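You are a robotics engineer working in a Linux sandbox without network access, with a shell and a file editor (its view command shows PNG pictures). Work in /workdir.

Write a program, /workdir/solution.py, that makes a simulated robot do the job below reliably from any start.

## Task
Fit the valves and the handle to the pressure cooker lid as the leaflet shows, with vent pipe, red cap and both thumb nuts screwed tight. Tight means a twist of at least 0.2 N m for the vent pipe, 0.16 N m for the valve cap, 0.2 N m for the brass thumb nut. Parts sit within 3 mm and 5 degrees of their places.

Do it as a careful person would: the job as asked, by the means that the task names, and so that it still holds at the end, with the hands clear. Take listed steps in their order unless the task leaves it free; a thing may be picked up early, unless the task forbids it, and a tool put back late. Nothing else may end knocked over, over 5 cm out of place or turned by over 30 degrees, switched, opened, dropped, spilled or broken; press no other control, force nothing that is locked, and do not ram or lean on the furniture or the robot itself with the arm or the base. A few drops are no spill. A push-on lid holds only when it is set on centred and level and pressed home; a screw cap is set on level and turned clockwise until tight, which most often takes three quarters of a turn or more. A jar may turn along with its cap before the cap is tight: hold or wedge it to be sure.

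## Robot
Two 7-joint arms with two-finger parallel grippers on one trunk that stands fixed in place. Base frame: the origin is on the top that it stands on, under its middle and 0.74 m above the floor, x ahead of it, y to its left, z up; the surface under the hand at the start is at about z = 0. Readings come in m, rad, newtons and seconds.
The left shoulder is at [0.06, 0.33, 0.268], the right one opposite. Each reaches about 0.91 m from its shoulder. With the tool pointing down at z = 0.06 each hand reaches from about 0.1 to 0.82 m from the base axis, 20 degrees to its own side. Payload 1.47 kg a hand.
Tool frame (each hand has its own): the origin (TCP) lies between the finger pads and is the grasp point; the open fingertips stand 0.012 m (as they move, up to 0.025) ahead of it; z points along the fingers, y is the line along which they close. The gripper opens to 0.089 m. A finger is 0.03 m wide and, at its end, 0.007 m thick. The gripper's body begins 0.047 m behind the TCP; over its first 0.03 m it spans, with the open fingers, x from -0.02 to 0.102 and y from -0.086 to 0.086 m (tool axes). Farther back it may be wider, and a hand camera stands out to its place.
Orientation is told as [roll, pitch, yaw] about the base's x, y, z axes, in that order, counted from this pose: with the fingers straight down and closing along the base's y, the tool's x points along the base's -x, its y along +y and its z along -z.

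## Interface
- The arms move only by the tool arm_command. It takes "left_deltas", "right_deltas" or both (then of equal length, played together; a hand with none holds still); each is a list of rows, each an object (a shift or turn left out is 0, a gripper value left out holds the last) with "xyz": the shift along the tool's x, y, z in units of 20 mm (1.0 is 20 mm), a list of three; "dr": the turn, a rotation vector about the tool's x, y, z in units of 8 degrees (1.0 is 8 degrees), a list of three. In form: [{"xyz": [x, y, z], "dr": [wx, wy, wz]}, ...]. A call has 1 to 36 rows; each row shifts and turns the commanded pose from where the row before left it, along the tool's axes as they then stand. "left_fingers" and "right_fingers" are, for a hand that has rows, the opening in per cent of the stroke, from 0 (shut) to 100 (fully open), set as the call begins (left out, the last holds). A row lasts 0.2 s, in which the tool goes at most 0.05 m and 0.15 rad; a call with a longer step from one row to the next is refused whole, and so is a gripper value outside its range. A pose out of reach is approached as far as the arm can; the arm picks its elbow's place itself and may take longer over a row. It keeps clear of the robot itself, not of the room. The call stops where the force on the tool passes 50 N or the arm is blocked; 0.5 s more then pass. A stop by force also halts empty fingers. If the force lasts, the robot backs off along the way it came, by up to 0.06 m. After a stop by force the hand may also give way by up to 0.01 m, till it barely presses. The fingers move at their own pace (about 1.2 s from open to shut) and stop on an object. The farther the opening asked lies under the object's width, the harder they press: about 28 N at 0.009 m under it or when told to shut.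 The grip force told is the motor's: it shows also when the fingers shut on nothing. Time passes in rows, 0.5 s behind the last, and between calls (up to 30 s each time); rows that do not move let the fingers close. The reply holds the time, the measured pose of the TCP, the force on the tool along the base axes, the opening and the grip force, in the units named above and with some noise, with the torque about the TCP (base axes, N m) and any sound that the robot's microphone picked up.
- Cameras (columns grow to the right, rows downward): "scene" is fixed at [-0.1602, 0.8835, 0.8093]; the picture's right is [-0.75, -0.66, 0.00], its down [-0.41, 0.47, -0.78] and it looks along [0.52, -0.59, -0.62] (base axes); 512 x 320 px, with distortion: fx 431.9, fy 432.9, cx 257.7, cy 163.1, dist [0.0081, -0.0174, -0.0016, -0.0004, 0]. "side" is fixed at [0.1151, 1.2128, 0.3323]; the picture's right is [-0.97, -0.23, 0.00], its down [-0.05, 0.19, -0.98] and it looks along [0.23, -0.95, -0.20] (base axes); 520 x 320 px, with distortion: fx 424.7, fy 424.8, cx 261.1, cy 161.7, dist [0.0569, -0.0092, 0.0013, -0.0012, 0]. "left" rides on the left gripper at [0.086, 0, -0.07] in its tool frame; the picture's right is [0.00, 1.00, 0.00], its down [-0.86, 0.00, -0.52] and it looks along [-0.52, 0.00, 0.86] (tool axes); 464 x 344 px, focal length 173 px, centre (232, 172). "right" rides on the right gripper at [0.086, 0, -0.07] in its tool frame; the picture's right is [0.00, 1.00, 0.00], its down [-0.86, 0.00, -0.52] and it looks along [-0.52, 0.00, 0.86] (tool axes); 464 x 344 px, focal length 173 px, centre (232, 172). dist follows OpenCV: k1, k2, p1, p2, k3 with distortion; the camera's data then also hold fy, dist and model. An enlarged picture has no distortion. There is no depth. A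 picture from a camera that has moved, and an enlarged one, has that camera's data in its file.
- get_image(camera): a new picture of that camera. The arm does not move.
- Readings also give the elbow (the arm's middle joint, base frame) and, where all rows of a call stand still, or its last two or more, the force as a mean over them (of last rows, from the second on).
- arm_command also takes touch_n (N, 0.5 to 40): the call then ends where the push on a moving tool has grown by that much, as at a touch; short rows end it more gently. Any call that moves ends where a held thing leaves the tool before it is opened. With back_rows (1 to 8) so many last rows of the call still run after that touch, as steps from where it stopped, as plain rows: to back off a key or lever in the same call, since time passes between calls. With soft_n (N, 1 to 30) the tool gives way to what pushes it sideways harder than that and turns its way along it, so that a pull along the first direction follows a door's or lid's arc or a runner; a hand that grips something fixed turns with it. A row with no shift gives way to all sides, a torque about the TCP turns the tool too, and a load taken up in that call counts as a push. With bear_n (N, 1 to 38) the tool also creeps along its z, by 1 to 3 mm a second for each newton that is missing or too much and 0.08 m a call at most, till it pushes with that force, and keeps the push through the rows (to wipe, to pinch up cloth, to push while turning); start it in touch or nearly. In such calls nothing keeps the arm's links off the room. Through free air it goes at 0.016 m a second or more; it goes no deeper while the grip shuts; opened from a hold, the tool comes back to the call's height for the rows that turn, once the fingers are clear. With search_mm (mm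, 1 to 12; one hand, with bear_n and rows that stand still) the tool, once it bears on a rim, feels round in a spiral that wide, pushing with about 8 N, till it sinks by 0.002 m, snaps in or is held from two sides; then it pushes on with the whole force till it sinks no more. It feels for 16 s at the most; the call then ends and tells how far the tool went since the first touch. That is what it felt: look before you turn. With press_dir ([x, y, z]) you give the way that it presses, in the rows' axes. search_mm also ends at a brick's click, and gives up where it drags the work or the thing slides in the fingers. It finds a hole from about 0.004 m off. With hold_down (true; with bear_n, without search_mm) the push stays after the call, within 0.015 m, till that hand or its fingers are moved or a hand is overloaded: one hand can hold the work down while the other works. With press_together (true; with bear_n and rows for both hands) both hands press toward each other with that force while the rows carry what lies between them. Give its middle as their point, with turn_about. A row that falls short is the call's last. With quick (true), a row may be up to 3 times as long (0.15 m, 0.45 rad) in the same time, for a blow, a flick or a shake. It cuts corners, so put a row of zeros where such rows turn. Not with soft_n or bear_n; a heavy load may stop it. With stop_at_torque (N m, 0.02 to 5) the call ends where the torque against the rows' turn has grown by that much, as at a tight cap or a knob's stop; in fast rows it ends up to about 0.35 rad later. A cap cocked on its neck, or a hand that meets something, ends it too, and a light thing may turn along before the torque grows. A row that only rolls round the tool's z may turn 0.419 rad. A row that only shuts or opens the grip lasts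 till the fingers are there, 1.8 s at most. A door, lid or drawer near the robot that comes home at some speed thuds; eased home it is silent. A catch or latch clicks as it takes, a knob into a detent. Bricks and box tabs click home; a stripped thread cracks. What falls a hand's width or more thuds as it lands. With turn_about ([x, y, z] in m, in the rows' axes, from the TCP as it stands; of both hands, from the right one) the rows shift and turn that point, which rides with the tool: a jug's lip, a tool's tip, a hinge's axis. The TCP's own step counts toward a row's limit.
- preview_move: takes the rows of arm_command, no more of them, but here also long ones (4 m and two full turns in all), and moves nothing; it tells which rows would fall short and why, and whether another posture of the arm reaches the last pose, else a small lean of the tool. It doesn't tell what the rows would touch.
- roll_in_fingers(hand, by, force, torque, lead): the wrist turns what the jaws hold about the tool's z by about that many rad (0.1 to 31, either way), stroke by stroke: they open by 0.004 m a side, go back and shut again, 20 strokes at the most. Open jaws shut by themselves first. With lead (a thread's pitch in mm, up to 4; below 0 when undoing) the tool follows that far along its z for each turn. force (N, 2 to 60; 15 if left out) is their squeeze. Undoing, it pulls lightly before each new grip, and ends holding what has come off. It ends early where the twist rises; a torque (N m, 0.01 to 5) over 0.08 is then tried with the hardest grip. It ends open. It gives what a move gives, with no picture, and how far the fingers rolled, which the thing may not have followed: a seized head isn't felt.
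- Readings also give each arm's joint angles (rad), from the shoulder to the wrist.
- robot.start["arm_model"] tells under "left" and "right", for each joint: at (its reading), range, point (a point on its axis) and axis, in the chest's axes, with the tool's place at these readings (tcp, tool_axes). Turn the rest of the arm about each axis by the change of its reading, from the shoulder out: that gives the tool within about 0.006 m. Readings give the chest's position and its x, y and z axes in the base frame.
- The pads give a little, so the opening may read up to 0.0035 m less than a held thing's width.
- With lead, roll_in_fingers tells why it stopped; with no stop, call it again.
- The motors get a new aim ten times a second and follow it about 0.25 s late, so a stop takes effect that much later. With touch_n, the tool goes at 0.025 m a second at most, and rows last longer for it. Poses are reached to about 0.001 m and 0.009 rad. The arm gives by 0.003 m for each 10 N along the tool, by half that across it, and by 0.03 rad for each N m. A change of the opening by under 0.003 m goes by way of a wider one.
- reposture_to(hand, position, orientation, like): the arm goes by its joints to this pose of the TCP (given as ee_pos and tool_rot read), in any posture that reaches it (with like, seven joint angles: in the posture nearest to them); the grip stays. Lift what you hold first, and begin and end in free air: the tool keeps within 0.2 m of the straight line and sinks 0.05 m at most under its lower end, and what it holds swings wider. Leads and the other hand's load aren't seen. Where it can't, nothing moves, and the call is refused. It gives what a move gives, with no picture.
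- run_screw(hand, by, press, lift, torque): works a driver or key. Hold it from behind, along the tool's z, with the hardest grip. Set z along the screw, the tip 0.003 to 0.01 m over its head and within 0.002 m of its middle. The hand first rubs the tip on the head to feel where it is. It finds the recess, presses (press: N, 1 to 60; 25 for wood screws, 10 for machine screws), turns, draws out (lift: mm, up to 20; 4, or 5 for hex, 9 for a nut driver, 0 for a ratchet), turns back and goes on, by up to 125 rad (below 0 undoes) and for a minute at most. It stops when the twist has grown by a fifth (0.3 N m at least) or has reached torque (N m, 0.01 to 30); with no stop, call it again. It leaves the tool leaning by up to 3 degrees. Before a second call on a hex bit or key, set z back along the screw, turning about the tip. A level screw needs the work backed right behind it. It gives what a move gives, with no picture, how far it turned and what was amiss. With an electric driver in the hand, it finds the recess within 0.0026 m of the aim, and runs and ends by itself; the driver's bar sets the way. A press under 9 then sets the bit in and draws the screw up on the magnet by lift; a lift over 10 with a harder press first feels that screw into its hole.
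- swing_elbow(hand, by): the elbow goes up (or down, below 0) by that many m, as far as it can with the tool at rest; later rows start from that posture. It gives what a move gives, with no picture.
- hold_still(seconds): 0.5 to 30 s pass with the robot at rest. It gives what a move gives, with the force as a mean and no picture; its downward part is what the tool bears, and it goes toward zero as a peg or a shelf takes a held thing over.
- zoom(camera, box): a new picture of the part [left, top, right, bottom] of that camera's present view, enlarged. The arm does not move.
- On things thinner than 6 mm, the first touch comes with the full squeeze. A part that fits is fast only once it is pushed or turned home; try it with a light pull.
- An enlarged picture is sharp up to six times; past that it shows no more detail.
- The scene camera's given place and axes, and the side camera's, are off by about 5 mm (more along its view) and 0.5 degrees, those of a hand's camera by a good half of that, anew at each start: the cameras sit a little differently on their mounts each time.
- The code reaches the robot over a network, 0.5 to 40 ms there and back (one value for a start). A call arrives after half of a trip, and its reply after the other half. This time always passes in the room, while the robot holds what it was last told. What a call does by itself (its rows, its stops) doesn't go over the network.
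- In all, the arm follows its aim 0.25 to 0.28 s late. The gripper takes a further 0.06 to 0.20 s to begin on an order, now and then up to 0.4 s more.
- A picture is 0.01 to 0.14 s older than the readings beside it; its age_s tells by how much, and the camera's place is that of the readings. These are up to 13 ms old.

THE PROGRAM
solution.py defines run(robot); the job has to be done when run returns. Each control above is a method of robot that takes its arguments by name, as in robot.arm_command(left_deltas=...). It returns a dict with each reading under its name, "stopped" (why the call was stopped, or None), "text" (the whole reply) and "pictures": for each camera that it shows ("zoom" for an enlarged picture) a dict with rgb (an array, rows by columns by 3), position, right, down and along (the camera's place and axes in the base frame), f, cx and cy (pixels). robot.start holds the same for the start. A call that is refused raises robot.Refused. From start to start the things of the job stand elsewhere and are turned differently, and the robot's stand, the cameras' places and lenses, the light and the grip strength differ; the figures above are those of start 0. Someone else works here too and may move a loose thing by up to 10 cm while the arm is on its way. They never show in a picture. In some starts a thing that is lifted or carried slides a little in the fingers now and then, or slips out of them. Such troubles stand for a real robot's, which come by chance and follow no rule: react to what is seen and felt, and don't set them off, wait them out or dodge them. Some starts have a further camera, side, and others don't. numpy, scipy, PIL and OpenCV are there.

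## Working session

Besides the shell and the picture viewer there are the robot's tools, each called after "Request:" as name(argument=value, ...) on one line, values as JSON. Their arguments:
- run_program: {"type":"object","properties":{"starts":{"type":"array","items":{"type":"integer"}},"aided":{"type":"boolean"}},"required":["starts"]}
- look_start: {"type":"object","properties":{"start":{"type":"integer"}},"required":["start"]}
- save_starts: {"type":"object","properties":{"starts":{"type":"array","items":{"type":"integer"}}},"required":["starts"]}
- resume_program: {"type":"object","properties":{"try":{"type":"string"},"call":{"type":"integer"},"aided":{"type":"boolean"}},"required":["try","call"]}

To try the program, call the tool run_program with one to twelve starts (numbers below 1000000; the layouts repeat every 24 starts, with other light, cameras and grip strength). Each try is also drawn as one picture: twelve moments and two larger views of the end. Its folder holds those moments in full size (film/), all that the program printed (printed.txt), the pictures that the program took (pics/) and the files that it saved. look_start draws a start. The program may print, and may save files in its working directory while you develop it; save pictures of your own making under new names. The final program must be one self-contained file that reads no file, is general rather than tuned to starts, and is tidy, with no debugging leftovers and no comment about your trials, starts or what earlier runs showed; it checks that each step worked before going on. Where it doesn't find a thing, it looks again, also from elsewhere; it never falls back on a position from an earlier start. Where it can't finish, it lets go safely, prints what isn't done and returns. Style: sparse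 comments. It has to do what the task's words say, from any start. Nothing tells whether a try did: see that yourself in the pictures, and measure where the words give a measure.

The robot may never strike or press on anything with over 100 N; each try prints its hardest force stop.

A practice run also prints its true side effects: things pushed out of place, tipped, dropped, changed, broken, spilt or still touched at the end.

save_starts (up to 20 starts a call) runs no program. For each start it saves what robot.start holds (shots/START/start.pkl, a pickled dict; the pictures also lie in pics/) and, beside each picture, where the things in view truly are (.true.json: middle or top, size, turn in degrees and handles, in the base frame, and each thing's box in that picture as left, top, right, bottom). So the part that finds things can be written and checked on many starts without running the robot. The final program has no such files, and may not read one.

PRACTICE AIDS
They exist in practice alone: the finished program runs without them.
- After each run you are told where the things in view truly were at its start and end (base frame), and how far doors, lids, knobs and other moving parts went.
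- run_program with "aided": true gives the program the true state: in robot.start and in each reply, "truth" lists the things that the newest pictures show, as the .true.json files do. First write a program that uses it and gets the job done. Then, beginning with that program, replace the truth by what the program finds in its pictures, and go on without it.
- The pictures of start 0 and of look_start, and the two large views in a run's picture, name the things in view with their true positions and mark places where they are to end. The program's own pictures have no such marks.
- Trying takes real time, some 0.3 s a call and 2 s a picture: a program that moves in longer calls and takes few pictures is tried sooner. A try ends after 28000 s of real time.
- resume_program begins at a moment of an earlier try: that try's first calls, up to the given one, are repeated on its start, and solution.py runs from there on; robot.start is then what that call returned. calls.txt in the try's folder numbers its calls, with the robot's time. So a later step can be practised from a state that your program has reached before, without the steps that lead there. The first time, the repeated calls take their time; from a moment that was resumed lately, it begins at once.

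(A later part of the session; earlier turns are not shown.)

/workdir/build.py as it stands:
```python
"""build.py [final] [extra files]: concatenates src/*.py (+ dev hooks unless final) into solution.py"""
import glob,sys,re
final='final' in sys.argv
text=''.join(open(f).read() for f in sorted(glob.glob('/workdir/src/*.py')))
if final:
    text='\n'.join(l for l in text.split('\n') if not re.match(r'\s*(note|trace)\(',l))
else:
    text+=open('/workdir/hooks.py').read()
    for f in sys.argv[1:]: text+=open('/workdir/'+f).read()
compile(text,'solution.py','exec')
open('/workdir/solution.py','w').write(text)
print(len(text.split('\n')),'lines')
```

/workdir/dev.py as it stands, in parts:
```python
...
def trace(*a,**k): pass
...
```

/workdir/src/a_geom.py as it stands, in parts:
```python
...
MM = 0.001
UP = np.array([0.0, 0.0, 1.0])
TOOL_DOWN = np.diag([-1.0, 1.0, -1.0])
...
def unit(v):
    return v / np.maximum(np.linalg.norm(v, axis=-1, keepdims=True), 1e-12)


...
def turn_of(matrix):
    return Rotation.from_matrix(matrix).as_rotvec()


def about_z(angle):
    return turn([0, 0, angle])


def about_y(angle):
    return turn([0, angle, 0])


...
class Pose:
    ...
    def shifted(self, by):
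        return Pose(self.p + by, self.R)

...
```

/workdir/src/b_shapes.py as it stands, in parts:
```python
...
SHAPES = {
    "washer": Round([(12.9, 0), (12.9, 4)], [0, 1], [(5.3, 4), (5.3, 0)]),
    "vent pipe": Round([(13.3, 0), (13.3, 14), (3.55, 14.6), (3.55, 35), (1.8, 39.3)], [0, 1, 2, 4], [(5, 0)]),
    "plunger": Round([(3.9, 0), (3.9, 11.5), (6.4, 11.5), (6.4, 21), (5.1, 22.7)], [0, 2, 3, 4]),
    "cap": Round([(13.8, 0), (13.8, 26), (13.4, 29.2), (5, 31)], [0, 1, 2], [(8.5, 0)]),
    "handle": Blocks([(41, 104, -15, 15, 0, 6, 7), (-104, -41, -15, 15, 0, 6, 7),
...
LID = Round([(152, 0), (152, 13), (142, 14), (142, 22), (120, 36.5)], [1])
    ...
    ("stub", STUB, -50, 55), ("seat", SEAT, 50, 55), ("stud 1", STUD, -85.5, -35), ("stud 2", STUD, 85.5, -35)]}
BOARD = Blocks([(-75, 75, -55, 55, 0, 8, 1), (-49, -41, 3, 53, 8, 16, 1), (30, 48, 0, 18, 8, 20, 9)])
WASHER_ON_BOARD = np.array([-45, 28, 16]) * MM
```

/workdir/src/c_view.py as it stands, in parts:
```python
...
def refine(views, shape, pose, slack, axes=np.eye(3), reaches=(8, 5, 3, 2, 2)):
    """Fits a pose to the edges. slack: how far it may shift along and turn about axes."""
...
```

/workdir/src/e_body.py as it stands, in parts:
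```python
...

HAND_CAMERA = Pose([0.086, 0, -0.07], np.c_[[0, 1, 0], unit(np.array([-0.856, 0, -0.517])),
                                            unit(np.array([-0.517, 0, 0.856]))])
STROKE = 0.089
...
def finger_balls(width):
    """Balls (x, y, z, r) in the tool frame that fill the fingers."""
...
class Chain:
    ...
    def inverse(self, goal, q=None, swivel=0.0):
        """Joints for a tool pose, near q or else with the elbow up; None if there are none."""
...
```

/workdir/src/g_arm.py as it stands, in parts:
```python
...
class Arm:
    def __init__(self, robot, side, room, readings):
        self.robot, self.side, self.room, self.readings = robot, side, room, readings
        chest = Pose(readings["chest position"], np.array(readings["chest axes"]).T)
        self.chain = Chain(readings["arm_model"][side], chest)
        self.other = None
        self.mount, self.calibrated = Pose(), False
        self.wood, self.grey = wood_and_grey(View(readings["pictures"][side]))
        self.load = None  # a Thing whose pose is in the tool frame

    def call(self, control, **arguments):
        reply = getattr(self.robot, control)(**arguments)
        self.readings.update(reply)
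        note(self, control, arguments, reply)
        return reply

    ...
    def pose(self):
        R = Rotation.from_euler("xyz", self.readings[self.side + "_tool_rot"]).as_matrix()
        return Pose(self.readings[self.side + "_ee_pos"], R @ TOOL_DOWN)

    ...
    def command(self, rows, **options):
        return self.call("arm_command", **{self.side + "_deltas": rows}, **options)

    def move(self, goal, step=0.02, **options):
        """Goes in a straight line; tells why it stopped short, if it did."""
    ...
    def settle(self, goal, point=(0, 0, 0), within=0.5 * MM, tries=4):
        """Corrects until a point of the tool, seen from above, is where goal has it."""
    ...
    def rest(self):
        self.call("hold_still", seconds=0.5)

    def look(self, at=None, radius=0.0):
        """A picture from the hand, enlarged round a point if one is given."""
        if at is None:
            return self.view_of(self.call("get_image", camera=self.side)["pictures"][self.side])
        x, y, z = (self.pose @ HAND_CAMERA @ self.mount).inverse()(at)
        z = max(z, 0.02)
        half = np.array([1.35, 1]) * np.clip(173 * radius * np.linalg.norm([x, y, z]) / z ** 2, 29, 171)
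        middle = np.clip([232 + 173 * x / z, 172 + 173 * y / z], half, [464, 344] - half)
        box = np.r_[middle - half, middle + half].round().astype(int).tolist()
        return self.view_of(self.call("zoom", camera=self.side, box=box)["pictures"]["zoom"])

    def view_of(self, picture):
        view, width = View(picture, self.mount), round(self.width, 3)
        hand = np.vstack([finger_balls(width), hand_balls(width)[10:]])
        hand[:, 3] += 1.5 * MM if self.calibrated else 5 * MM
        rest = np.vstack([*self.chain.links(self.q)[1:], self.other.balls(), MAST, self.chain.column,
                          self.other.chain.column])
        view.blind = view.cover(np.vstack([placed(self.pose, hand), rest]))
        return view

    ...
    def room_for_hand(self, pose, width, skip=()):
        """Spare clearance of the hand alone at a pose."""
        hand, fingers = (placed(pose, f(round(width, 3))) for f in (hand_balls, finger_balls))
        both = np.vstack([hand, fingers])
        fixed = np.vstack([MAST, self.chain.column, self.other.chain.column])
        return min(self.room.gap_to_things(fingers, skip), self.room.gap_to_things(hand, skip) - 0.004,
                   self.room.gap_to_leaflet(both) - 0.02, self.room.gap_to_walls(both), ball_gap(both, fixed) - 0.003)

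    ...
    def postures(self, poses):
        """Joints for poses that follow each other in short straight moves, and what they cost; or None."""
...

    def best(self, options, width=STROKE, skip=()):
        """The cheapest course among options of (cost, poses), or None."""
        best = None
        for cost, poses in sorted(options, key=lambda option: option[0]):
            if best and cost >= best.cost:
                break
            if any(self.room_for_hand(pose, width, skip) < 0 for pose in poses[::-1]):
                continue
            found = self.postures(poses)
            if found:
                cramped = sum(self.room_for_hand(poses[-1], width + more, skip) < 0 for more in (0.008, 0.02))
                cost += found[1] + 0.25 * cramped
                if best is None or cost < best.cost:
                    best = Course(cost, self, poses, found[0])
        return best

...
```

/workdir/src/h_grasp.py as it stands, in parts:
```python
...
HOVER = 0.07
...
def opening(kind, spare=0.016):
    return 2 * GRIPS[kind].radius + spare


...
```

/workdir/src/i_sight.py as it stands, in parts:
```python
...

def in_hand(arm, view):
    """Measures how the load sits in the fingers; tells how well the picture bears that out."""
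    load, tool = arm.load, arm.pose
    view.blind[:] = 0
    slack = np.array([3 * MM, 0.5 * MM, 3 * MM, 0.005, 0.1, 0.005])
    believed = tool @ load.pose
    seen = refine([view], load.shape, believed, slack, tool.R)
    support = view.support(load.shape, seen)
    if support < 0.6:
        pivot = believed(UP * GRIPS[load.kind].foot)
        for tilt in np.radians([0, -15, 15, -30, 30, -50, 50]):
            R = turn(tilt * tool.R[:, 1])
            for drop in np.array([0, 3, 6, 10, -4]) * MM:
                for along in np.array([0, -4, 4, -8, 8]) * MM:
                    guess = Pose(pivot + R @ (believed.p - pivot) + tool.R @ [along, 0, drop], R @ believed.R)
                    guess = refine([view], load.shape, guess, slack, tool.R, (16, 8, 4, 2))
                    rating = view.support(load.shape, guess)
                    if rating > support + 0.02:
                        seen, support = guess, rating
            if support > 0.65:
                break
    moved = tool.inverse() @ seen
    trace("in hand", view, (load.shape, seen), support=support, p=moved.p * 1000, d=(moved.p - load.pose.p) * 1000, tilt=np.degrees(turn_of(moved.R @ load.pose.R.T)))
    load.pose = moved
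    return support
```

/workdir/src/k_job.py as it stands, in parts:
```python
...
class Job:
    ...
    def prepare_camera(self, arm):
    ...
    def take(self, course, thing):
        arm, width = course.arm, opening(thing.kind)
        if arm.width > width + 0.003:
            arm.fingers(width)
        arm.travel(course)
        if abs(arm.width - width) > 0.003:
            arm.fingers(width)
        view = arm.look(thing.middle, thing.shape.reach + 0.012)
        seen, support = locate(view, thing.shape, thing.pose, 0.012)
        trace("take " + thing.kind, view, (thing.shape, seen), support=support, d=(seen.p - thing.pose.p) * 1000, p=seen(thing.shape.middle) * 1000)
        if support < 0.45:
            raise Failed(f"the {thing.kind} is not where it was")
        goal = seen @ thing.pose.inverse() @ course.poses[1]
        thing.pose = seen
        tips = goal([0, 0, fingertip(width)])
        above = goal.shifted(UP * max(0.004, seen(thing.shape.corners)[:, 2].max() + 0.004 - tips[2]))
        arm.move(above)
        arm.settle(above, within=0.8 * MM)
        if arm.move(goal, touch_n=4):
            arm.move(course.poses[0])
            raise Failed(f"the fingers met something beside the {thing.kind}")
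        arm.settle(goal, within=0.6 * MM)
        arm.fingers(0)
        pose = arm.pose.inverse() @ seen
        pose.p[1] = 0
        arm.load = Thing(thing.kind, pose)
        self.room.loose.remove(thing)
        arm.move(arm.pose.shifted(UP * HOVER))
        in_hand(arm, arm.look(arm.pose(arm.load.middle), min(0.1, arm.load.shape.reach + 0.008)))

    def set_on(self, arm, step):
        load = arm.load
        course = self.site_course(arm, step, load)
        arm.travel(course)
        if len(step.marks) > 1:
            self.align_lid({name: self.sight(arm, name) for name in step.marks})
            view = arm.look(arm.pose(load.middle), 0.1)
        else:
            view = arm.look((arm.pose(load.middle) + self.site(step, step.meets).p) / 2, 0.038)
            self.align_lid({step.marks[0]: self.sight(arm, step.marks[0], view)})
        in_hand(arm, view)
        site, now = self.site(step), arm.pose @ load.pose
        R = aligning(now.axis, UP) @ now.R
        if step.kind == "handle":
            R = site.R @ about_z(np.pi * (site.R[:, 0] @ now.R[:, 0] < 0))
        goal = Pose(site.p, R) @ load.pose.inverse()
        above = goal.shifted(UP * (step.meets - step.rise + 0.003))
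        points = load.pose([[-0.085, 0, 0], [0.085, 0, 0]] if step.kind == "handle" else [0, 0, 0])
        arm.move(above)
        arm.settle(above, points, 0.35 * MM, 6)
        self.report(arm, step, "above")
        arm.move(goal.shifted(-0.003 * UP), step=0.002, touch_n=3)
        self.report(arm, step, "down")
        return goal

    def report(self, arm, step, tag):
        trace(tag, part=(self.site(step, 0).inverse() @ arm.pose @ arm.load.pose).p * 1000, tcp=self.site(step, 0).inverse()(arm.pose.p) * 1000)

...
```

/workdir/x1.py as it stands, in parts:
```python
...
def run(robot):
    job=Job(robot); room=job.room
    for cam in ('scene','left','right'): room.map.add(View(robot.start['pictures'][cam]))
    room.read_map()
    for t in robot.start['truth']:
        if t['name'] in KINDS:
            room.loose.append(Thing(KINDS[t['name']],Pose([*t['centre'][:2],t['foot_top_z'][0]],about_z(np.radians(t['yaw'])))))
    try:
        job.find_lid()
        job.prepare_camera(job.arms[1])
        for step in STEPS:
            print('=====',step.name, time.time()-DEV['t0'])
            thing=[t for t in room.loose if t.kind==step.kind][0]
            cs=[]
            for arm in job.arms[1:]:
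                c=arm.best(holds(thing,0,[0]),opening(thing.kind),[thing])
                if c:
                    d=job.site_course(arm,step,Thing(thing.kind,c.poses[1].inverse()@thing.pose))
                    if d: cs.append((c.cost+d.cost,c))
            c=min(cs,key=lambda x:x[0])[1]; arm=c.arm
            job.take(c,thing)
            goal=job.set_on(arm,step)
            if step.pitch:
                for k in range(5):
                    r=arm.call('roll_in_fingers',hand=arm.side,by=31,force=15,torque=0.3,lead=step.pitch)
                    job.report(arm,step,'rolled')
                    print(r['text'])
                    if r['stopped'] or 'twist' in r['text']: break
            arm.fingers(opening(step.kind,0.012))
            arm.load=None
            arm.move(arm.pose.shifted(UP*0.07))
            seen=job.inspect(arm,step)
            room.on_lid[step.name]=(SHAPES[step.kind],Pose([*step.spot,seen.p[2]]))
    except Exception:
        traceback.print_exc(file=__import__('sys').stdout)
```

View /workdir/m.png

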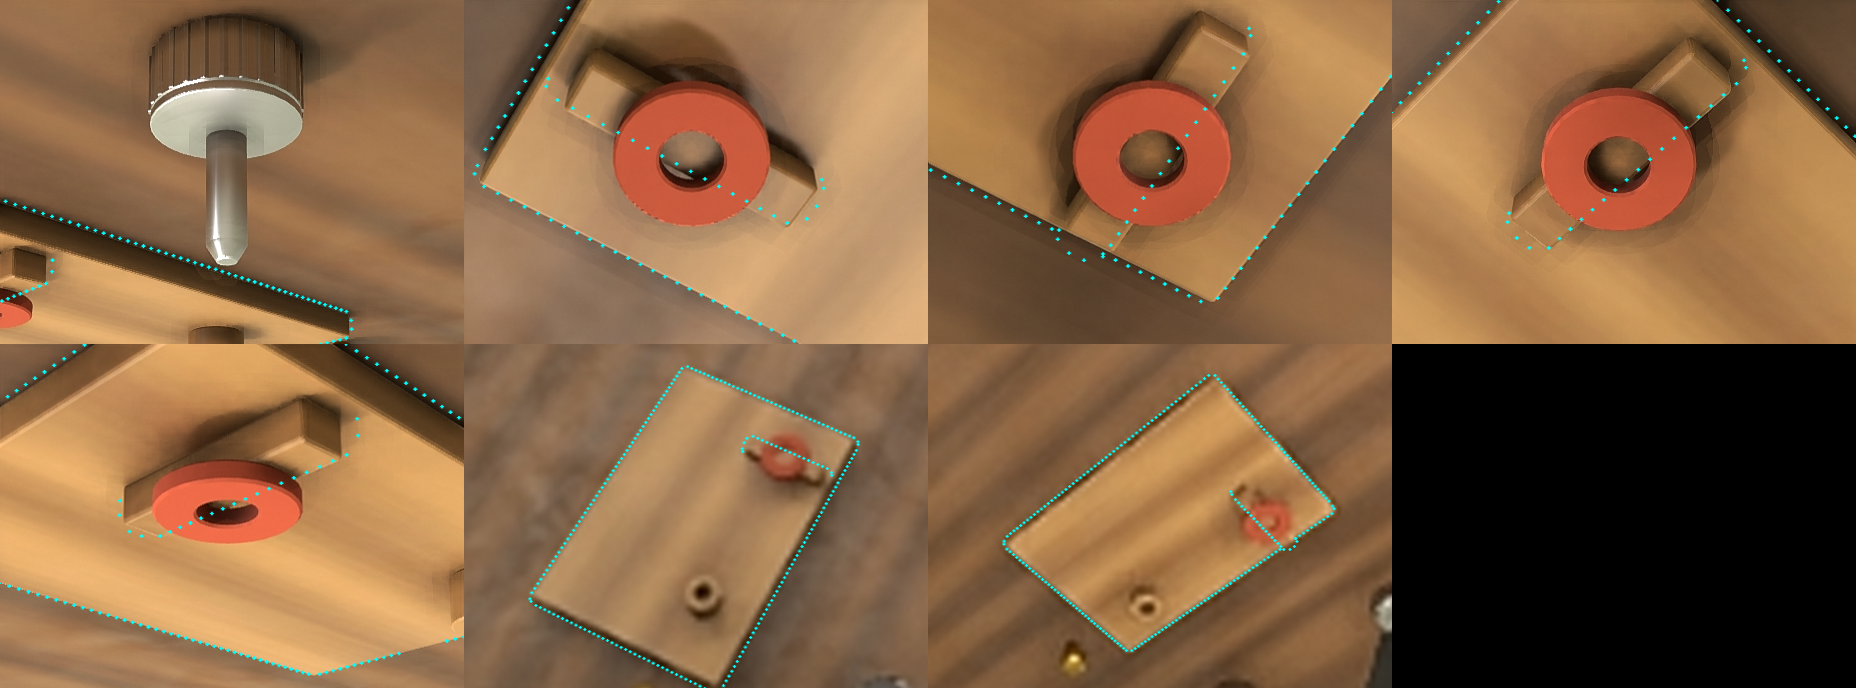

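```bash
cd /workdir; python3 - <<'EOF'
def sub(p,a,b,n=1):
    p='/workdir/'+p; s=open(p).read(); assert a in s,(p,a); open(p,'w').write(s.replace(a,b,n))
sub('src/b_shapes.py','(-49, -41, 3, 53, 8, 16, 1), (30, 48, 0, 18, 8, 20, 9)','(-49.5, -40.5, 6, 50, 8, 16, 1), (37, 53, 20, 36, 8, 20, 8)')
sub('src/e_body.py','''HAND_CAMERA = Pose([0.086, 0, -0.07], np.c_[[0, 1, 0], unit(np.array([-0.856, 0, -0.517])),
                                            unit(np.array([-0.517, 0, 0.856]))])''','''HAND_CAMERA = Pose([0.086, 0, -0.07], about_y(np.radians(-31.1)) @ about_z(np.pi / 2))''')
sub('src/g_arm.py','''        self.load = None  # a Thing whose pose is in the tool frame
''','''        self.load = None  # a Thing whose pose is in the tool frame
        self.bias = np.zeros(3)  # the camera's place tells the tool's a little better than its own reading
        self.moving = False
''')
sub('src/g_arm.py','''        self.readings.update(reply)
''','''        self.readings.update(reply)
        self.moving = control not in ("hold_still", "zoom", "get_image")
''')
sub('src/g_arm.py','''return Pose(self.readings[self.side + "_ee_pos"], R @ TOOL_DOWN)''','''return Pose(self.readings[self.side + "_ee_pos"] + self.bias, R @ TOOL_DOWN)''')
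sub('src/g_arm.py','''        self.call("hold_still", seconds=0.5)
''','''        if self.moving:
            self.call("hold_still", seconds=0.5)
''')
sub('src/g_arm.py','''        if at is None:
            return self.view_of''','''        self.rest()
        if at is None:
            return self.view_of''')
sub('src/g_arm.py','''        hand = np.vstack([finger_balls(width)''','''        view.tool = view.told @ HAND_CAMERA.inverse()
        self.bias = self.bias + view.tool.p - self.pose.p
        hand = np.vstack([finger_balls(width)''')
sub('src/g_arm.py','''    def best(self, options, width=STROKE, skip=()):''','''    def best(self, options, width=STROKE, skip=(), shut=None):''')
sub('src/g_arm.py','''            found = self.postures(poses)
''','''            if shut and self.room_for_hand(poses[-1], shut, skip) < 0:
                continue
            found = self.postures(poses)
''')
s=open('/workdir/src/i_sight.py').read()
s=s[:s.index('def in_hand')]+'''def in_hand(arm, view, fresh=False):
    """Measures how the load sits in the fingers; tells how well the picture bears that out."""
    load, tool = arm.load, view.tool
    view.blind[:] = 0
    believed = tool @ load.pose
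    seen = refine([view], load.shape, believed, np.array([2 * MM, 2 * MM, 0, 0, 0, 0.01]), tool.R)
    support = view.support(load.shape, seen)
    slack = np.array([3 * MM, 0.5 * MM, 3 * MM, 0.005, 0.1, 0.005])
    free = tool.inverse() @ refine([view], load.shape, seen, slack, tool.R)
    moved = tool.inverse() @ seen
    trace("in hand", view, (load.shape, seen), support=support, p=moved.p * 1000, d=(moved.p - load.pose.p) * 1000, free=(free.p - moved.p) * 1000, tilt=np.degrees(turn_of(free.R @ load.pose.R.T)))
    load.pose = moved
    return support
'''
open('/workdir/src/i_sight.py','w').write(s)
sub('src/k_job.py','''        arm.move(arm.pose.shifted(UP * HOVER))
        in_hand(arm, arm.look(arm.pose(arm.load.middle), min(0.1, arm.load.shape.reach + 0.008)))
''','''        in_hand(arm, arm.look(arm.pose(arm.load.middle), min(0.1, arm.load.shape.reach + 0.008)))
        arm.move(arm.pose.shifted(UP * HOVER))
''')
sub('src/k_job.py','''        above = goal.shifted(UP * (step.meets - step.rise + 0.003))''','''        above = goal.shifted(UP * (step.meets - step.rise + 0.002))''')
sub('src/k_job.py','''        arm.settle(above, points, 0.35 * MM, 6)''','''        arm.settle(above, points, 0.5 * MM, 5)''')
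sub('src/k_job.py','''        self.report(arm, step, "down")
''','''        self.report(arm, step, "down")
        arm.command([{}, {}], bear_n=10, search_mm=4)
        self.report(arm, step, "searched")
''')
sub('x1.py',"opening(thing.kind),[thing])","opening(thing.kind),[thing],opening(thing.kind,0))")
sub('x1.py',"                    print(r['text'])\n","")
sub('x1.py',"            room.on_lid[step.name]=(SHAPES[step.kind],Pose([*step.spot,seen.p[2]]))","            room.on_lid[step.name]=(SHAPES[step.kind],Pose([*step.spot,LID.height+step.rise]))")
sub('x1.py',"job.prepare_camera(job.arms[1])","for arm in job.arms: job.prepare_camera(arm)")
sub('x1.py',"job.arms[1:]","job.arms")
EOF
python3 -c "
exec(open('dev.py').read()); print(HAND_CAMERA.R)"; python3 build.py x1.py
```

```text
[[ 0.    -0.856 -0.517]
 [ 1.     0.     0.   ]
 [ 0.    -0.517  0.856]]
1292 lines
```

Request:
run_program(starts=[9], aided=true)

```text
start 9: the program ran to its end; ended at 944 s after 267 calls; force stops 0; side effects: none; picture: runs/012_start9/film.png
truly, at the start (base frame, m): cooker lid middle [0.416, -0.148, 0.03], turned 131.0 degrees; fibre washer middle [0.551, -0.418, 0.018], turned -73.0 degrees; pressure weight middle [0.633, -0.211, 0.019], turned 58.0 degrees; valve plunger middle [0.688, -0.288, 0.011], turned 75.0 degrees; lid handle middle [0.174, 0.03, 0.025], turned -49.0 degrees; vent pipe middle [0.617, -0.284, 0.02], turned -123.0 degrees; valve cap middle [0.26, -0.338, 0.016], turned -121.0 degrees; brass thumb nut middle [0.32, 0.109, 0.008], turned 58.0 degrees; brass thumb nut middle [0.15, -0.071, 0.008], turned 165.0 degrees; valve parts board middle [0.537, -0.47, 0.01], turned -73.0 degrees; leaflet middle [0.632, 0.042, 0.133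], turned -47.0 degrees
truly, at the end (base frame, m): cooker lid middle [0.412, -0.153, 0.03], turned 130.0 degrees; fibre washer middle [0.402, -0.226, 0.038], turned -61.0 degrees; pressure weight middle [0.402, -0.226, 0.08], turned 68.0 degrees; valve plunger middle [0.667, -0.341, 0.007], turned 157.0 degrees; lid handle middle [0.438, -0.13, 0.061], turned 130.0 degrees; vent pipe middle [0.402, -0.227, 0.059], turned -132.0 degrees; valve cap middle [0.338, -0.15, 0.054], turned -109.0 degrees; brass thumb nut middle [0.494, -0.197, 0.051], turned -31.0 degrees; brass thumb nut middle [0.385, -0.065, 0.051], turned 164.0 degrees; valve parts board middle [0.537, -0.47, 0.01], turned -73.0 degrees; leaflet middle [0.632, 0.042, 0.133], turned -47.0 degrees
pect support=0.67 p=[0.24 0.13 8.03] tilt=1.4
===== weight 1094.6245338916779
   [248] t=918 r arm_command {'right_fingers': 53.932584269662925} p=[ 632.28 -211.29   99.68] w=48.0 F=[-0.7, 0.0, -0.3] M=[0.01, -0.02, -0.02]
 [250] take weight support=0.85 d=[ 0.21 -0.21  0.  ] p=[ 633.21 -211.21   18.65]
   [251] t=920 r arm_command {} p=[ 633.49 -211.03   63.75] w=48.0 F=[1.8, -0.2, 0.3] M=[0.01, -0.04, 0.01]
   [252] t=922 r arm_command {'touch_n': 4} p=[ 632.89 -211.03   29.95] w=48.0 F=[-0.5, -0.4, -0.6] M=[-0.05, -0.03, -0.01]
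   [253] t=923 r arm_command {'right_fingers': 0.0} p=[ 632.89 -211.33   30.15] w=31.6 F=[0.4, 0.7, 0.7] M=[-0.04, 0.02, -0.01]
 [255] in hand support=0.78 p=[ 1.07 -0.22 30.15] d=[ 0.91 -0.22  0.  ] free=[-0.94 -0.08  0.47] tilt=[ 0.1  -0.66  0.  ]
   [256] t=927 r arm_command {} p=[ 634.16 -210.15  100.24] w=31.6 F=[-1.4, -0.2, -1.5] M=[-0.02, 0.02, 0.02]
 [259] mark vent pipe support=0.81 d=[-6.02 -0.85  0.  ]
 [259] align d=[-6.02 -0.85  0.  ] turn=0.0 p=[ 410.   -152.78   -0.  ] yaw=131.81
 [259] in hand support=0.63 p=[ 0.97 -0.21 30.15] d=[-0.1   0.01  0.  ] free=[-1.6  -0.06  0.42] tilt=[ 0.07 -1.93  0.  ]
   [260] t=931 r arm_command {} p=[ 400.71 -226.82  110.96] w=31.6 F=[-0.5, 0.5, -0.8] M=[-0.03, -0.04, 0.01]
   [261] t=932 r arm_command {} p=[ 401.71 -227.52  112.86] w=31.6 F=[-0.3, -1.0, -1.4] M=[0.0, 0.02, -0.02]
 [261] above part=[-0.21 -0.36 46.22] tcp=[-0.18  1.   76.36]
   [262] t=935 r arm_command {'touch_n': 3} p=[ 401.81 -228.02   92.56] w=31.6 F=[-0.1, -0.3, -1.0] M=[0.0, -0.04, -0.01] stopped in row 13 (right hand): the force on the tool changed by as much as was asked; the commanded pose now lies on the row's line, as far along as the tool got
 [262] down part=[-0.4  -0.01 25.92] tcp=[-0.62  1.26 56.06]
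   [263] t=941 r arm_command {'bear_n': 10, 'search_mm': 4} p=[ 402.91 -226.52   91.76] w=31.3 F=[-0.1, 0.2, 0.7] M=[-0.02, -0.02, -0.01] the right tool went since the first touch: [0.0007, 0.0016, -0.0006] stopped in row 2 (right hand): it sank and bears again, or is held from two sides; the commanded pose is now the measured one
 [263] searched part=[ 0.01 -1.28 25.1 ] tcp=[-0.23 -0.56 55.26]
   [264] t=942 r arm_command {'right_fingers': 49.43820224719101} p=[ 402.91 -226.52   91.76] w=43.4 F=[-1.0, -0.3, -0.3] M=[0.01, -0.04, -0.01]
   [265] t=943 r arm_command {} p=[ 403.11 -225.82  161.46] w=43.4 F=[-0.1, -0.1, -0.8] M=[0.01, -0.02, -0.01]
 [267] inspect support=0.86 p=[ 0.27  0.35 25.26] tilt=1.28
```

```bash
cd /workdir; grep -v "arm_command {}" runs/012_start9/printed.txt | cut -c1-400
```

```text
 [4] lid rim=0.74 fit=[0.83 0.6  0.47] p=[ 417.53 -145.63   -0.  ] yaw=132.51
 [12] cal support=0.71 d=[-0.98  2.15 -3.72]
 [15] cal support=0.9 d=[-1.22  1.9  -3.59]
 [18] cal support=0.88 d=[-2.83 -2.12 -2.25]
 [21] cal support=0.61 d=[-2.71 -2.04 -4.11]
 [24] cal support=0.74 d=[ 1.66 -1.36 -3.39]
 [27] cal support=0.68 d=[ 1.5  -1.34 -3.76]
 [27] calibrated x=[-2.8   2.89 -2.83  3.73  1.98 -2.75 -0.72 -0.46] miss=[-0.67 -1.    0.35  0.76  0.38 -0.75 -0.33  1.59  0.02 -0.08  0.33 -0.35]
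 [27] align d=[-0.72 -0.46  0.  ] turn=0.0 p=[ 416.81 -146.09   -0.  ] yaw=132.51
 [30] mark stub support=0.82 d=[-1.2  -1.57 -0.  ]
 [30] align d=[ 0.11 -1.57 -0.  ] turn=-1.11 p=[ 416.92 -147.67   -0.  ] yaw=131.4
 [38] cal support=0.68 d=[-4.01  0.31 -0.26]
 [41] cal support=0.86 d=[-0.35 -1.8   3.2 ]
 [44] cal support=0.88 d=[1.19 0.38 4.83]
 [47] cal support=0.69 d=[-1.26 -1.38  1.23]
 [50] cal support=0.63 d=[-1.67  0.53  3.89]
 [53] cal support=0.67 d=[-2.15  0.44  4.48]
 [53] calibrated x=[-1.4  -1.53  4.98 -3.46  6.02 -0.86 -0.81 -0.51] miss=[-0.51  0.07  2.07 -0.75 -1.    0.6  -0.08 -1.34  0.61  1.69 -0.77 -0.41]
 [53] align d=[-0.81 -0.51  0.  ] turn=0.0 p=[ 416.11 -148.17   -0.  ] yaw=131.4
 [56] mark stub support=0.84 d=[ 0.02 -0.03 -0.  ]
 [56] align d=[ 0.01 -0.01 -0.  ] turn=0.0 p=[ 416.12 -148.18   -0.  ] yaw=131.4
===== washer 96.07050371170044
   [57] t=98 r arm_command {'right_fingers': 46.96629213483147} p=[ 398.12 -239.69  136.5 ] w=41.6 F=[-0.6, -1.0, -0.1] M=[0.0, 0.01, 0.0]
 [60] take washer support=0.88 d=[-0.13 -0.55 -0.  ] p=[ 550.87 -418.55   18.  ]
   [64] t=104 r arm_command {'touch_n': 4} p=[ 550.54 -418.49   39.74] w=41.6 F=[-0.4, 0.4, -1.8] M=[0.0, 0.0, 0.0]
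   [65] t=106 r arm_command {'right_fingers': 0.0} p=[ 551.04 -418.49   40.94] w=24.5 F=[0.4, 0.2, 2.1] M=[0.01, -0.02, -0.02]
 [67] in hand support=0.48 p=[ 0.21  0.13 24.94] d=[0.3  0.13 0.  ] free=[-3.48 -0.19  4.17] tilt=[ 0.04 -3.19  0.  ]
 [71] mark stub support=0.84 d=[ 0.17  0.25 -0.  ]
 [71] align d=[ 0.17  0.25 -0.  ] turn=0.0 p=[ 416.29 -147.93   -0.  ] yaw=131.4
 [71] in hand support=0.57 p=[ 0.39  0.16 24.94] d=[0.19 0.03 0.  ] free=[-2.06 -0.49  2.3 ] tilt=[-0.    0.85 -0.  ]
 [72] above part=[-0.12  0.18 12.61] tcp=[ 0.09  0.58 37.55]
   [73] t=115 r arm_command {'touch_n': 3} p=[ 407.81 -221.53   68.95] w=24.5 F=[-0.2, -0.5, -0.6] M=[-0.01, -0.02, -0.03] stopped in row 5 (right hand): the force on the tool changed by as much as was asked; the commanded pose now lies on the row's line, as far along as the tool got
 [73] down part=[ 0.18 -0.29  7.51] tcp=[ 0.41  0.03 32.45]
   [74] t=122 r arm_command {'bear_n': 10, 'search_mm': 4} p=[ 408.51 -223.53   61.35] w=24.5 F=[2.9, -2.6, 1.4] M=[-0.02, -0.01, -0.02] the right tool went since the first touch: [0.0014, -0.0021, 0.0002] stopped in row 2 (right hand): it sank and bears again, or is held from two sides; the commanded pose is now the measured one
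 [74] searched part=[-1.88  0.5  -0.09] tcp=[-1.56  0.83 24.85]
   [75] t=123 r arm_command {'right_fingers': 42.47191011235955} p=[ 407.61 -222.93   61.35] w=37.3 F=[0.0, 0.5, -0.2] M=[-0.02, 0.02, 0.01]
 [78] inspect support=0.8 p=[-1.53  0.84 -1.72] tilt=0.76
===== vent pipe 129.16985201835632
   [80] t=129 r arm_command {'right_fingers': 47.86516853932584} p=[ 617.42 -284.26   97.47] w=42.3 F=[-0.3, -1.0, -0.1] M=[0.0, 0.03, 0.02]
 [82] take vent pipe support=0.82 d=[ 0.04 -0.34 -0.  ] p=[ 617.04 -284.34   19.65]
   [85] t=134 r arm_command {'touch_n': 4} p=[ 617.07 -285.16   27.87] w=42.3 F=[0.2, -0.6, 0.1] M=[0.02, -0.04, -0.01]
   [87] t=136 r arm_command {'right_fingers': 0.0} p=[ 617.57 -284.26   27.87] w=26.5 F=[-0.7, 1.0, 0.8] M=[-0.01, 0.01, 0.01]
 [89] in hand support=0.83 p=[-0.74 -0.4  27.87] d=[-0.2 -0.4 -0. ] free=[-0.06  0.04 -0.07] tilt=[-0.1  -0.36 -0.  ]
 [93] mark washer support=0.84 d=[ 1.91 -1.48 -0.  ]
 [93] align d=[ 1.91 -1.48 -0.  ] turn=0.0 p=[ 418.2  -149.42   -0.  ] yaw=131.4
 [93] in hand support=0.79 p=[-0.79 -0.37 27.87] d=[-0.05  0.02  0.  ] free=[-1.18  0.04  0.81] tilt=[-0.1  -1.51 -0.  ]
 [94] above part=[ 0.49 -0.07 12.89] tcp=[-0.27 -0.54 40.77]
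   [95] t=146 r arm_command {'touch_n': 3} p=[ 410.89 -223.25   71.87] w=26.5 F=[0.4, 0.5, -0.3] M=[-0.05, 0.01, -0.02] stopped in row 5 (right hand): the force on the tool changed by as much as was asked; the commanded pose now lies on the row's line, as far along as the tool got
 [95] down part=[ 0.22 -0.22  7.49] tcp=[-0.54 -0.69 35.37]
   [96] t=154 r arm_command {'bear_n': 10, 'search_mm': 4} p=[ 409.59 -224.45   70.17] w=26.5 F=[-2.6, 3.6, 0.0] M=[0.06, 0.03, 0.04] the right tool went since the first touch: [-0.0012, -0.0012, -0.0016] stopped in row 2 (right hand): it sank and bears again, or is held from two sides; the commanded pose is now the measured one
 [96] searched part=[-0.13  1.5   5.79] tcp=[-0.59  1.07 33.67]
   [97] t=217 r roll_in_fingers {'by': 31, 'force': 15, 'torque': 0.3, 'lead': 1.5} p=[ 408.59 -224.85   64.87] w=40.3 F=[-0.3, 0.0, -0.5] M=[-0.02, -0.06, -0.01] fingers rolled: 18.326 strokes: 7
 [97] rolled part=[-0.69  1.44  0.49] tcp=[-0.22  2.09 28.37]
   [98] t=239 r roll_in_fingers {'by': 31, 'force': 15, 'torque': 0.3, 'lead': 1.5} p=[ 408.79 -224.85   64.67] w=39.4 F=[-0.2, -0.2, -0.8] M=[-0.03, 0.0, 0.02] fingers rolled: 0.367 strokes: 2 stopped: the twist at the wrist rose to the torque asked for
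 [98] rolled part=[0.28 2.4  0.29] tcp=[-0.36  1.94 28.17]
   [99] t=240 r arm_command {'right_fingers': 43.37078651685394} p=[ 408.79 -224.85   64.67] w=39.1 F=[0.6, -0.9, 0.3] M=[0.02, 0.02, 0.0]
 [102] inspect support=0.85 p=[-0.89  0.64  6.1 ] tilt=0.14
===== plunger 239.72928380966187
   [103] t=244 r arm_command {'right_fingers': 32.359550561797754} p=[ 408.24 -226.12  134.62] w=29.3 F=[-0.5, 0.3, 0.0] M=[0.01, 0.04, -0.01]
 [106] take plunger support=0.85 d=[ 0.42 -0.36  0.  ] p=[ 688.42 -288.36   11.35]
   [108] t=250 r arm_command {'touch_n': 4} p=[ 688.06 -288.47   38.7 ] w=29.3 F=[-0.4, 0.0, -0.7] M=[0.02, 0.01, -0.03]
   [109] t=251 r arm_command {'right_fingers': 0.0} p=[ 688.06 -288.47   38.7 ] w=0.0 F=[-0.3, 0.8, 0.1] M=[0.01, 0.01, 0.0]
 [111] in hand support=0.14 p=[-0.11  0.87 38.7 ] d=[-0.47  0.87 -0.  ] free=[-1.81  0.14  1.08] tilt=[-0.01 -1.97 -0.  ]
 [116] mark seat support=0.84 d=[-1.41 -1.24  0.  ]
 [116] align d=[-1.41 -1.24  0.  ] turn=0.0 p=[ 416.8  -150.66   -0.  ] yaw=131.4
 [116] in hand support=0.14 p=[-0.25  0.88 38.7 ] d=[-0.15  0.   -0.  ] free=[-1.06  0.05 -0.03] tilt=[ 0.   -2.27  0.  ]
 [121] above part=[-0.4  -0.04 14.88] tcp=[ 0.34 -0.5  53.59]
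   [122] t=266 r arm_command {'touch_n': 3} p=[ 343.23 -148.63   74.29] w=0.0 F=[-0.3, -0.1, 0.1] M=[-0.01, -0.01, -0.05]
 [122] down part=[-0.84 -0.77 -0.91] tcp=[ 0.17 -1.15 37.79]
   [123] t=283 r arm_command {'bear_n': 10, 'search_mm': 4} p=[ 341.03 -144.13   74.19] w=0.0 F=[-3.2, -2.1, 6.0] M=[-0.05, 0.04, -0.01] the right tool went since the first touch: [-0.0022, 0.0044, 0.0]
 [123] searched part=[ 3.88 -1.91 -1.01] tcp=[ 5.   -2.48 37.69]
   [124] t=285 r arm_command {'right_fingers': 27.86516853932585} p=[ 341.13 -144.43   74.09] w=24.7 F=[-0.3, -0.2, -0.1] M=[-0.02, 0.02, 0.01]
 [127] inspect support=0.4 p=[ 0.06 -0.08 -4.53] tilt=0.59
===== cap 282.12843203544617
   [128] t=290 l arm_command {'left_fingers': 48.98876404494383} p=[465.98 221.73 360.03] w=44.0 F=[0.0, -0.2, 0.2] M=[-0.02, 0.02, 0.01]
 [135] take cap support=0.85 d=[ 0.78  0.23 -0.  ] p=[ 260.78 -337.77   15.5 ]
   [138] t=316 l arm_command {'touch_n': 4} p=[ 260.98 -337.6    32.38] w=44.0 F=[-0.3, -0.4, -0.3] M=[0.01, -0.02, 0.01]
   [139] t=317 l arm_command {'left_fingers': 0.0} p=[ 260.98 -337.6    32.28] w=27.7 F=[0.6, -0.1, -0.1] M=[-0.05, -0.03, -0.02]
 [141] in hand support=0.86 p=[-0.49 -0.19 32.28] d=[-0.55 -0.19  0.  ] free=[-0.34  0.06  1.04] tilt=[-0.13  0.96 -0.  ]
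 [145] mark seat support=0.76 d=[ 0.02  0.5  -0.  ]
 [145] align d=[ 0.02  0.5  -0.  ] turn=0.0 p=[ 416.81 -150.16   -0.  ] yaw=131.4
 [145] in hand support=0.87 p=[-0.54 -0.24 32.28] d=[-0.05 -0.04  0.  ] free=[-0.18  0.02  0.56] tilt=[-0.06  0.5  -0.  ]
 [146] above part=[-0.17 -0.06 25.67] tcp=[-0.5   0.44 57.95]
   [147] t=327 l arm_command {'touch_n': 3} p=[ 342.5  -149.19   74.75] w=27.7 F=[-1.2, 2.4, 0.5] M=[0.01, 0.07, -0.06] stopped in row 12 (left hand): the force on the tool changed by as much as was asked; the commanded pose now lies on the row's line, as far along as the tool got
 [147] down part=[ 0.29 -0.42  5.97] tcp=[-0.13  0.11 38.25]
   [148] t=336 l arm_command {'bear_n': 10, 'search_mm': 4} p=[ 340.6  -148.29   74.45] w=27.7 F=[0.5, 0.8, 0.6] M=[0.01, 0.01, -0.03] the left tool went since the first touch: [-0.002, 0.0012, -0.0002] stopped in row 2 (left hand): it sank and bears again, or is held from two sides; the commanded pose is now the measured one
 [148] searched part=[1.5  0.57 5.67] tcp=[ 1.81  0.94 37.95]
   [149] t=416 l roll_in_fingers {'by': 31, 'force': 15, 'torque': 0.3, 'lead': 1.5} p=[ 341.   -148.29   70.95] w=41.1 F=[0.4, -1.0, 0.3] M=[0.03, -0.03, -0.01] fingers rolled: 18.169 strokes: 9 stopped: the twist at the wrist rose to the torque asked for
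 [149] rolled part=[0.72 0.02 2.18] tcp=[ 1.54  0.64 34.45]
   [150] t=418 l arm_command {'left_fingers': 44.49438202247192} p=[ 340.9  -148.39   70.85] w=39.3 F=[-0.1, 0.0, -0.3] M=[0.07, 0.01, 0.02]
 [153] inspect support=0.73 p=[ 0.87 -0.14  0.09] tilt=1.1
===== handle 464.9363696575165
   [158] t=436 r arm_command {'right_fingers': 43.14606741573034} p=[174.35  29.84 127.08] w=38.0 F=[-0.6, 0.4, 0.1] M=[-0.01, 0.01, -0.01]
 [160] take handle support=0.9 d=[-0.14 -0.2   0.  ] p=[173.86  29.8   24.6 ]
   [163] t=440 r arm_command {'touch_n': 4} p=[174.03  27.99  57.53] w=38.0 F=[0.6, 0.2, 0.3] M=[-0.02, 0.0, -0.01]
   [167] t=444 r arm_command {'right_fingers': 0.0} p=[174.03  29.79  57.13] w=25.9 F=[0.4, -0.7, -0.1] M=[0.0, -0.01, -0.01]
 [169] in hand support=0.91 p=[-0.47 -0.5  57.13] d=[-0.88 -0.5  -0.  ] free=[0.35 0.02 0.22] tilt=[-0.06  1.4  -0.16]
 [173] mark vent pipe support=0.81 d=[-1.98 -0.04 -0.  ]
 [174] mark cap support=0.92 d=[-3.62  0.73 -0.  ]
 [174] align d=[-3.06  0.64 -0.  ] turn=0.41 p=[ 413.76 -149.52   -0.  ] yaw=131.81
 [175] in hand support=0.85 p=[ 0.4  -0.36 57.13] d=[ 0.87  0.14 -0.  ] free=[ 0.24 -0.   -1.07] tilt=[ 0.    0.93 -0.11]
 [180] above part=[ 0.35  0.3  25.53] tcp=[ 0.24  0.5  82.67]
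   [181] t=457 r arm_command {'touch_n': 3} p=[ 438.82 -126.14  116.97] w=25.9 F=[-0.4, -0.1, 0.1] M=[-0.02, -0.07, 0.0] stopped in row 3 (right hand): the force on the tool changed by as much as was asked; the commanded pose now lies on the row's line, as far along as the tool got
 [181] down part=[ 0.72  0.66 23.33] tcp=[ 0.72  0.73 80.47]
   [182] t=465 r arm_command {'bear_n': 10, 'search_mm': 4} p=[ 442.22 -128.24   92.57] w=25.9 F=[-0.3, 0.1, 1.0] M=[0.26, 0.16, 0.02] the right tool went since the first touch: [0.0029, -0.0025, -0.0243] stopped in row 2 (right hand): it sank and bears again, or is held from two sides; the commanded pose is now the measured one
 [182] searched part=[-2.32 -0.78 -1.06] tcp=[-3.11 -0.4  56.07]
   [183] t=466 r arm_command {'right_fingers': 38.651685393258425} p=[ 442.32 -128.24   92.47] w=33.9 F=[1.0, -0.1, -0.6] M=[-0.03, 0.02, 0.04]
 [186] inspect support=0.82 p=[ 0.27 -0.29  7.2 ] tilt=0.79
===== first thumb nut 527.3439075946808
   [188] t=474 r arm_command {'right_fingers': 46.51685393258427} p=[320.05 108.31  98.69] w=41.1 F=[-0.3, 0.0, 0.6] M=[0.01, 0.02, 0.0]
 [190] take nut support=0.77 d=[ 0.36 -0.23  0.  ] p=[320.36 108.77   7.5 ]
   [194] t=479 r arm_command {'touch_n': 4} p=[320.25 108.35  29.46] w=41.1 F=[-0.2, 0.5, 0.6] M=[0.02, 0.03, 0.0]
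   [195] t=480 r arm_command {'right_fingers': 0.0} p=[320.25 108.25  29.36] w=24.7 F=[0.1, -0.4, -0.1] M=[0.01, -0.03, 0.02]
 [197] in hand support=0.58 p=[-0.1  -0.36 29.36] d=[-0.39 -0.36  0.  ] free=[-2.82  0.01  2.58] tilt=[-0.03 -1.1  -0.  ]
 [203] mark stud 1 support=0.92 d=[ 0.9  -2.18 -0.  ]
 [203] align d=[ 0.9  -2.18 -0.  ] turn=0.0 p=[ 414.66 -151.7    -0.  ] yaw=131.81
 [203] in hand support=0.66 p=[ 0.28 -0.41 29.36] d=[ 0.38 -0.04  0.  ] free=[-3.15  0.1   2.57] tilt=[-0.09 -1.49 -0.  ]
 [209] above part=[ 0.62 -0.57 25.37] tcp=[ 0.78 -0.21 54.73]
   [210] t=495 r arm_command {'touch_n': 3} p=[ 497.78 -191.48   88.33] w=24.7 F=[0.3, -0.8, -0.7] M=[0.02, -0.04, -0.04] stopped in row 4 (right hand): the force on the tool changed by as much as was asked; the commanded pose now lies on the row's line, as far along as the tool got
 [210] down part=[ 0.34 -1.03 22.47] tcp=[ 0.44 -0.44 51.83]
   [211] t=504 r arm_command {'bear_n': 10, 'search_mm': 4} p=[ 493.78 -197.68   78.63] w=24.7 F=[-0.2, -0.2, 0.3] M=[0.01, -0.01, -0.03] the right tool went since the first touch: [-0.004, -0.006, -0.0005] stopped in row 2 (right hand): it sank and bears again, or is held from two sides; the commanded pose is now the measured one
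 [211] searched part=[-1.96  5.47 12.79] tcp=[-1.52  6.68 42.13]
   [212] t=567 r roll_in_fingers {'by': 31, 'force': 15, 'torque': 0.3, 'lead': 1.0} p=[ 493.28 -198.18   75.53] w=37.8 F=[-1.0, -0.1, -0.2] M=[0.0, -0.01, -0.02] fingers rolled: 18.151 strokes: 7
 [212] rolled part=[-2.82  7.11  9.69] tcp=[-1.56  7.38 39.03]
   [213] t=629 r roll_in_fingers {'by': 31, 'force': 15, 'torque': 0.3, 'lead': 1.0} p=[ 493.48 -198.08   73.33] w=37.8 F=[0.6, -0.4, 0.2] M=[-0.02, 0.01, 0.0] fingers rolled: 15.708 strokes: 6
 [213] rolled part=[-2.65  7.09  7.48] tcp=[-1.62  7.17 36.83]
   [214] t=684 r roll_in_fingers {'by': 31, 'force': 15, 'torque': 0.3, 'lead': 1.0} p=[ 493.08 -197.58   72.13] w=37.8 F=[-0.4, 1.1, 0.2] M=[0.0, -0.03, 0.0] fingers rolled: 5.445 strokes: 7 stopped: the twist at the wrist rose to the torque asked for
 [214] rolled part=[-1.63  6.13  6.29] tcp=[-0.98  7.13 35.63]
   [215] t=685 r arm_command {'right_fingers': 42.022471910112365} p=[ 493.08 -197.58   72.13] w=37.8 F=[-0.3, -0.1, 1.1] M=[-0.03, -0.01, 0.02]
 [218] inspect support=0.41 p=[-0.18 -0.01 -0.59] tilt=0.43
===== second thumb nut 802.0513834953308
 [222] take nut support=0.69 d=[ 1.11 -0.46  0.  ] p=[151.11 -71.46   7.5 ]
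   [224] t=696 l arm_command {'touch_n': 4} p=[150.89 -71.62  30.59] w=39.3 F=[-0.2, -0.5, -0.3] M=[0.0, -0.02, 0.02]
   [226] t=698 l arm_command {'left_fingers': 0.0} p=[151.39 -71.12  29.19] w=25.7 F=[-0.8, -0.7, -0.1] M=[0.0, 0.0, 0.0]
 [228] in hand support=0.65 p=[-0.37 -0.15 29.19] d=[-0.84 -0.15  0.  ] free=[-3.56 -0.01  2.78] tilt=[-0.06 -4.19 -0.01]
 [232] mark stud 2 support=0.88 d=[ 1.37 -0.23  0.  ]
 [232] align d=[ 1.37 -0.23  0.  ] turn=0.0 p=[ 416.02 -151.93   -0.  ] yaw=131.81
 [232] in hand support=0.64 p=[-0.39 -0.43 29.19] d=[-0.02 -0.28  0.  ] free=[-1.11  0.06  1.22] tilt=[ 0.    0.29 -0.  ]
 [235] above part=[ 0.45 -0.19 25.96] tcp=[-0.26  0.24 55.15]
   [236] t=733 l arm_command {'touch_n': 3} p=[385.4  -64.92  78.85] w=25.7 F=[0.5, 0.2, 0.9] M=[-0.05, 0.03, -0.05] stopped in row 8 (left hand): the force on the tool changed by as much as was asked; the commanded pose now lies on the row's line, as far along as the tool got
 [236] down part=[ 0.21 -0.67 13.16] tcp=[-0.23 -0.18 42.35]
   [237] t=747 l arm_command {'bear_n': 10, 'search_mm': 4} p=[385.5  -65.62  75.65] w=25.1 F=[-0.1, -0.8, 1.1] M=[0.0, -0.01, -0.01] the left tool went since the first touch: [0.0001, -0.0009, -0.0033] stopped in row 2 (left hand): it sank and bears again, or is held from two sides; the commanded pose is now the measured one
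 [237] searched part=[-0.79 -0.6   9.96] tcp=[-0.82  0.21 39.15]
   [238] t=811 l roll_in_fingers {'by': 31, 'force': 15, 'torque': 0.3, 'lead': 1.0} p=[385.2  -64.92  72.15] w=37.8 F=[0.3, -0.4, -0.1] M=[0.01, 0.01, -0.02] fingers rolled: 19.024 strokes: 7
 [238] rolled part=[-0.94  0.71  6.47] tcp=[-0.1  -0.03 35.65]
   [239] t=872 l roll_in_fingers {'by': 31, 'force': 15, 'torque': 0.3, 'lead': 1.0} p=[385.5  -64.42  70.45] w=37.8 F=[-0.1, -0.1, -0.7] M=[-0.03, 0.01, -0.01] fingers rolled: 15.708 strokes: 6
 [239] rolled part=[-0.62  0.33  4.77] tcp=[ 0.07 -0.59 33.95]
   [240] t=906 l roll_in_fingers {'by': 31, 'force': 15, 'torque': 0.3, 'lead': 1.0} p=[384.8  -63.72  69.55] w=38.0 F=[0.3, 0.1, -0.1] M=[-0.04, -0.02, 0.0] fingers rolled: 3.194 strokes: 4 stopped: the twist at the wrist rose to the torque asked for
 [240] rolled part=[ 0.51 -0.7   3.86] tcp=[ 1.06 -0.53 33.05]
   [241] t=907 l arm_command {'left_fingers': 42.022471910112365} p=[384.8  -63.72  69.55] w=38.0 F=[0.2, 0.7, -0.1] M=[0.01, -0.05, 0.04]
 [244] inspect support=0.67 p=[0.24 0.13 8.03] tilt=1.4
===== weight 1094.6245338916779
   [248] t=918 r arm_command {'right_fingers': 53.932584269662925} p=[ 632.28 -211.29   99.68] w=48.0 F=[-0.7, 0.0, -0.3] M=[0.01, -0.02, -0.02]
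 [250] take weight support=0.85 d=[ 0.21 -0.21  0.  ] p=[ 633.21 -211.21   18.65]
   [252] t=922 r arm_command {'touch_n': 4} p=[ 632.89 -211.03   29.95] w=48.0 F=[-0.5, -0.4, -0.6] M=[-0.05, -0.03, -0.01]
   [253] t=923 r arm_command {'right_fingers': 0.0} p=[ 632.89 -211.33   30.15] w=31.6 F=[0.4, 0.7, 0.7] M=[-0.04, 0.02, -0.01]
 [255] in hand support=0.78 p=[ 1.07 -0.22 30.15] d=[ 0.91 -0.22  0.  ] free=[-0.94 -0.08  0.47] tilt=[ 0.1  -0.66  0.  ]
 [259] mark vent pipe support=0.81 d=[-6.02 -0.85  0.  ]
 [259] align d=[-6.02 -0.85  0.  ] turn=0.0 p=[ 410.   -152.78   -0.  ] yaw=131.81
 [259] in hand support=0.63 p=[ 0.97 -0.21 30.15] d=[-0.1   0.01  0.  ] free=[-1.6  -0.06  0.42] tilt=[ 0.07 -1.93  0.  ]
 [261] above part=[-0.21 -0.36 46.22] tcp=[-0.18  1.   76.36]
   [262] t=935 r arm_command {'touch_n': 3} p=[ 401.81 -228.02   92.56] w=31.6 F=[-0.1, -0.3, -1.0] M=[0.0, -0.04, -0.01] stopped in row 13 (right hand): the force on the tool changed by as much as was asked; the commanded pose now lies on the row's line, as far along as the tool got
 [262] down part=[-0.4  -0.01 25.92] tcp=[-0.62  1.26 56.06]
   [263] t=941 r arm_command {'bear_n': 10, 'search_mm': 4} p=[ 402.91 -226.52   91.76] w=31.3 F=[-0.1, 0.2, 0.7] M=[-0.02, -0.02, -0.01] the right tool went since the first touch: [0.0007, 0.0016, -0.0006] stopped in row 2 (right hand): it sank and bears again, or is held from two sides; the commanded pose is now the measured one
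 [263] searched part=[ 0.01 -1.28 25.1 ] tcp=[-0.23 -0.56 55.26]
   [264] t=942 r arm_command {'right_fingers': 49.43820224719101} p=[ 402.91 -226.52   91.76] w=43.4 F=[-1.0, -0.3, -0.3] M=[0.01, -0.04, -0.01]
 [267] inspect support=0.86 p=[ 0.27  0.35 25.26] tilt=1.28
```

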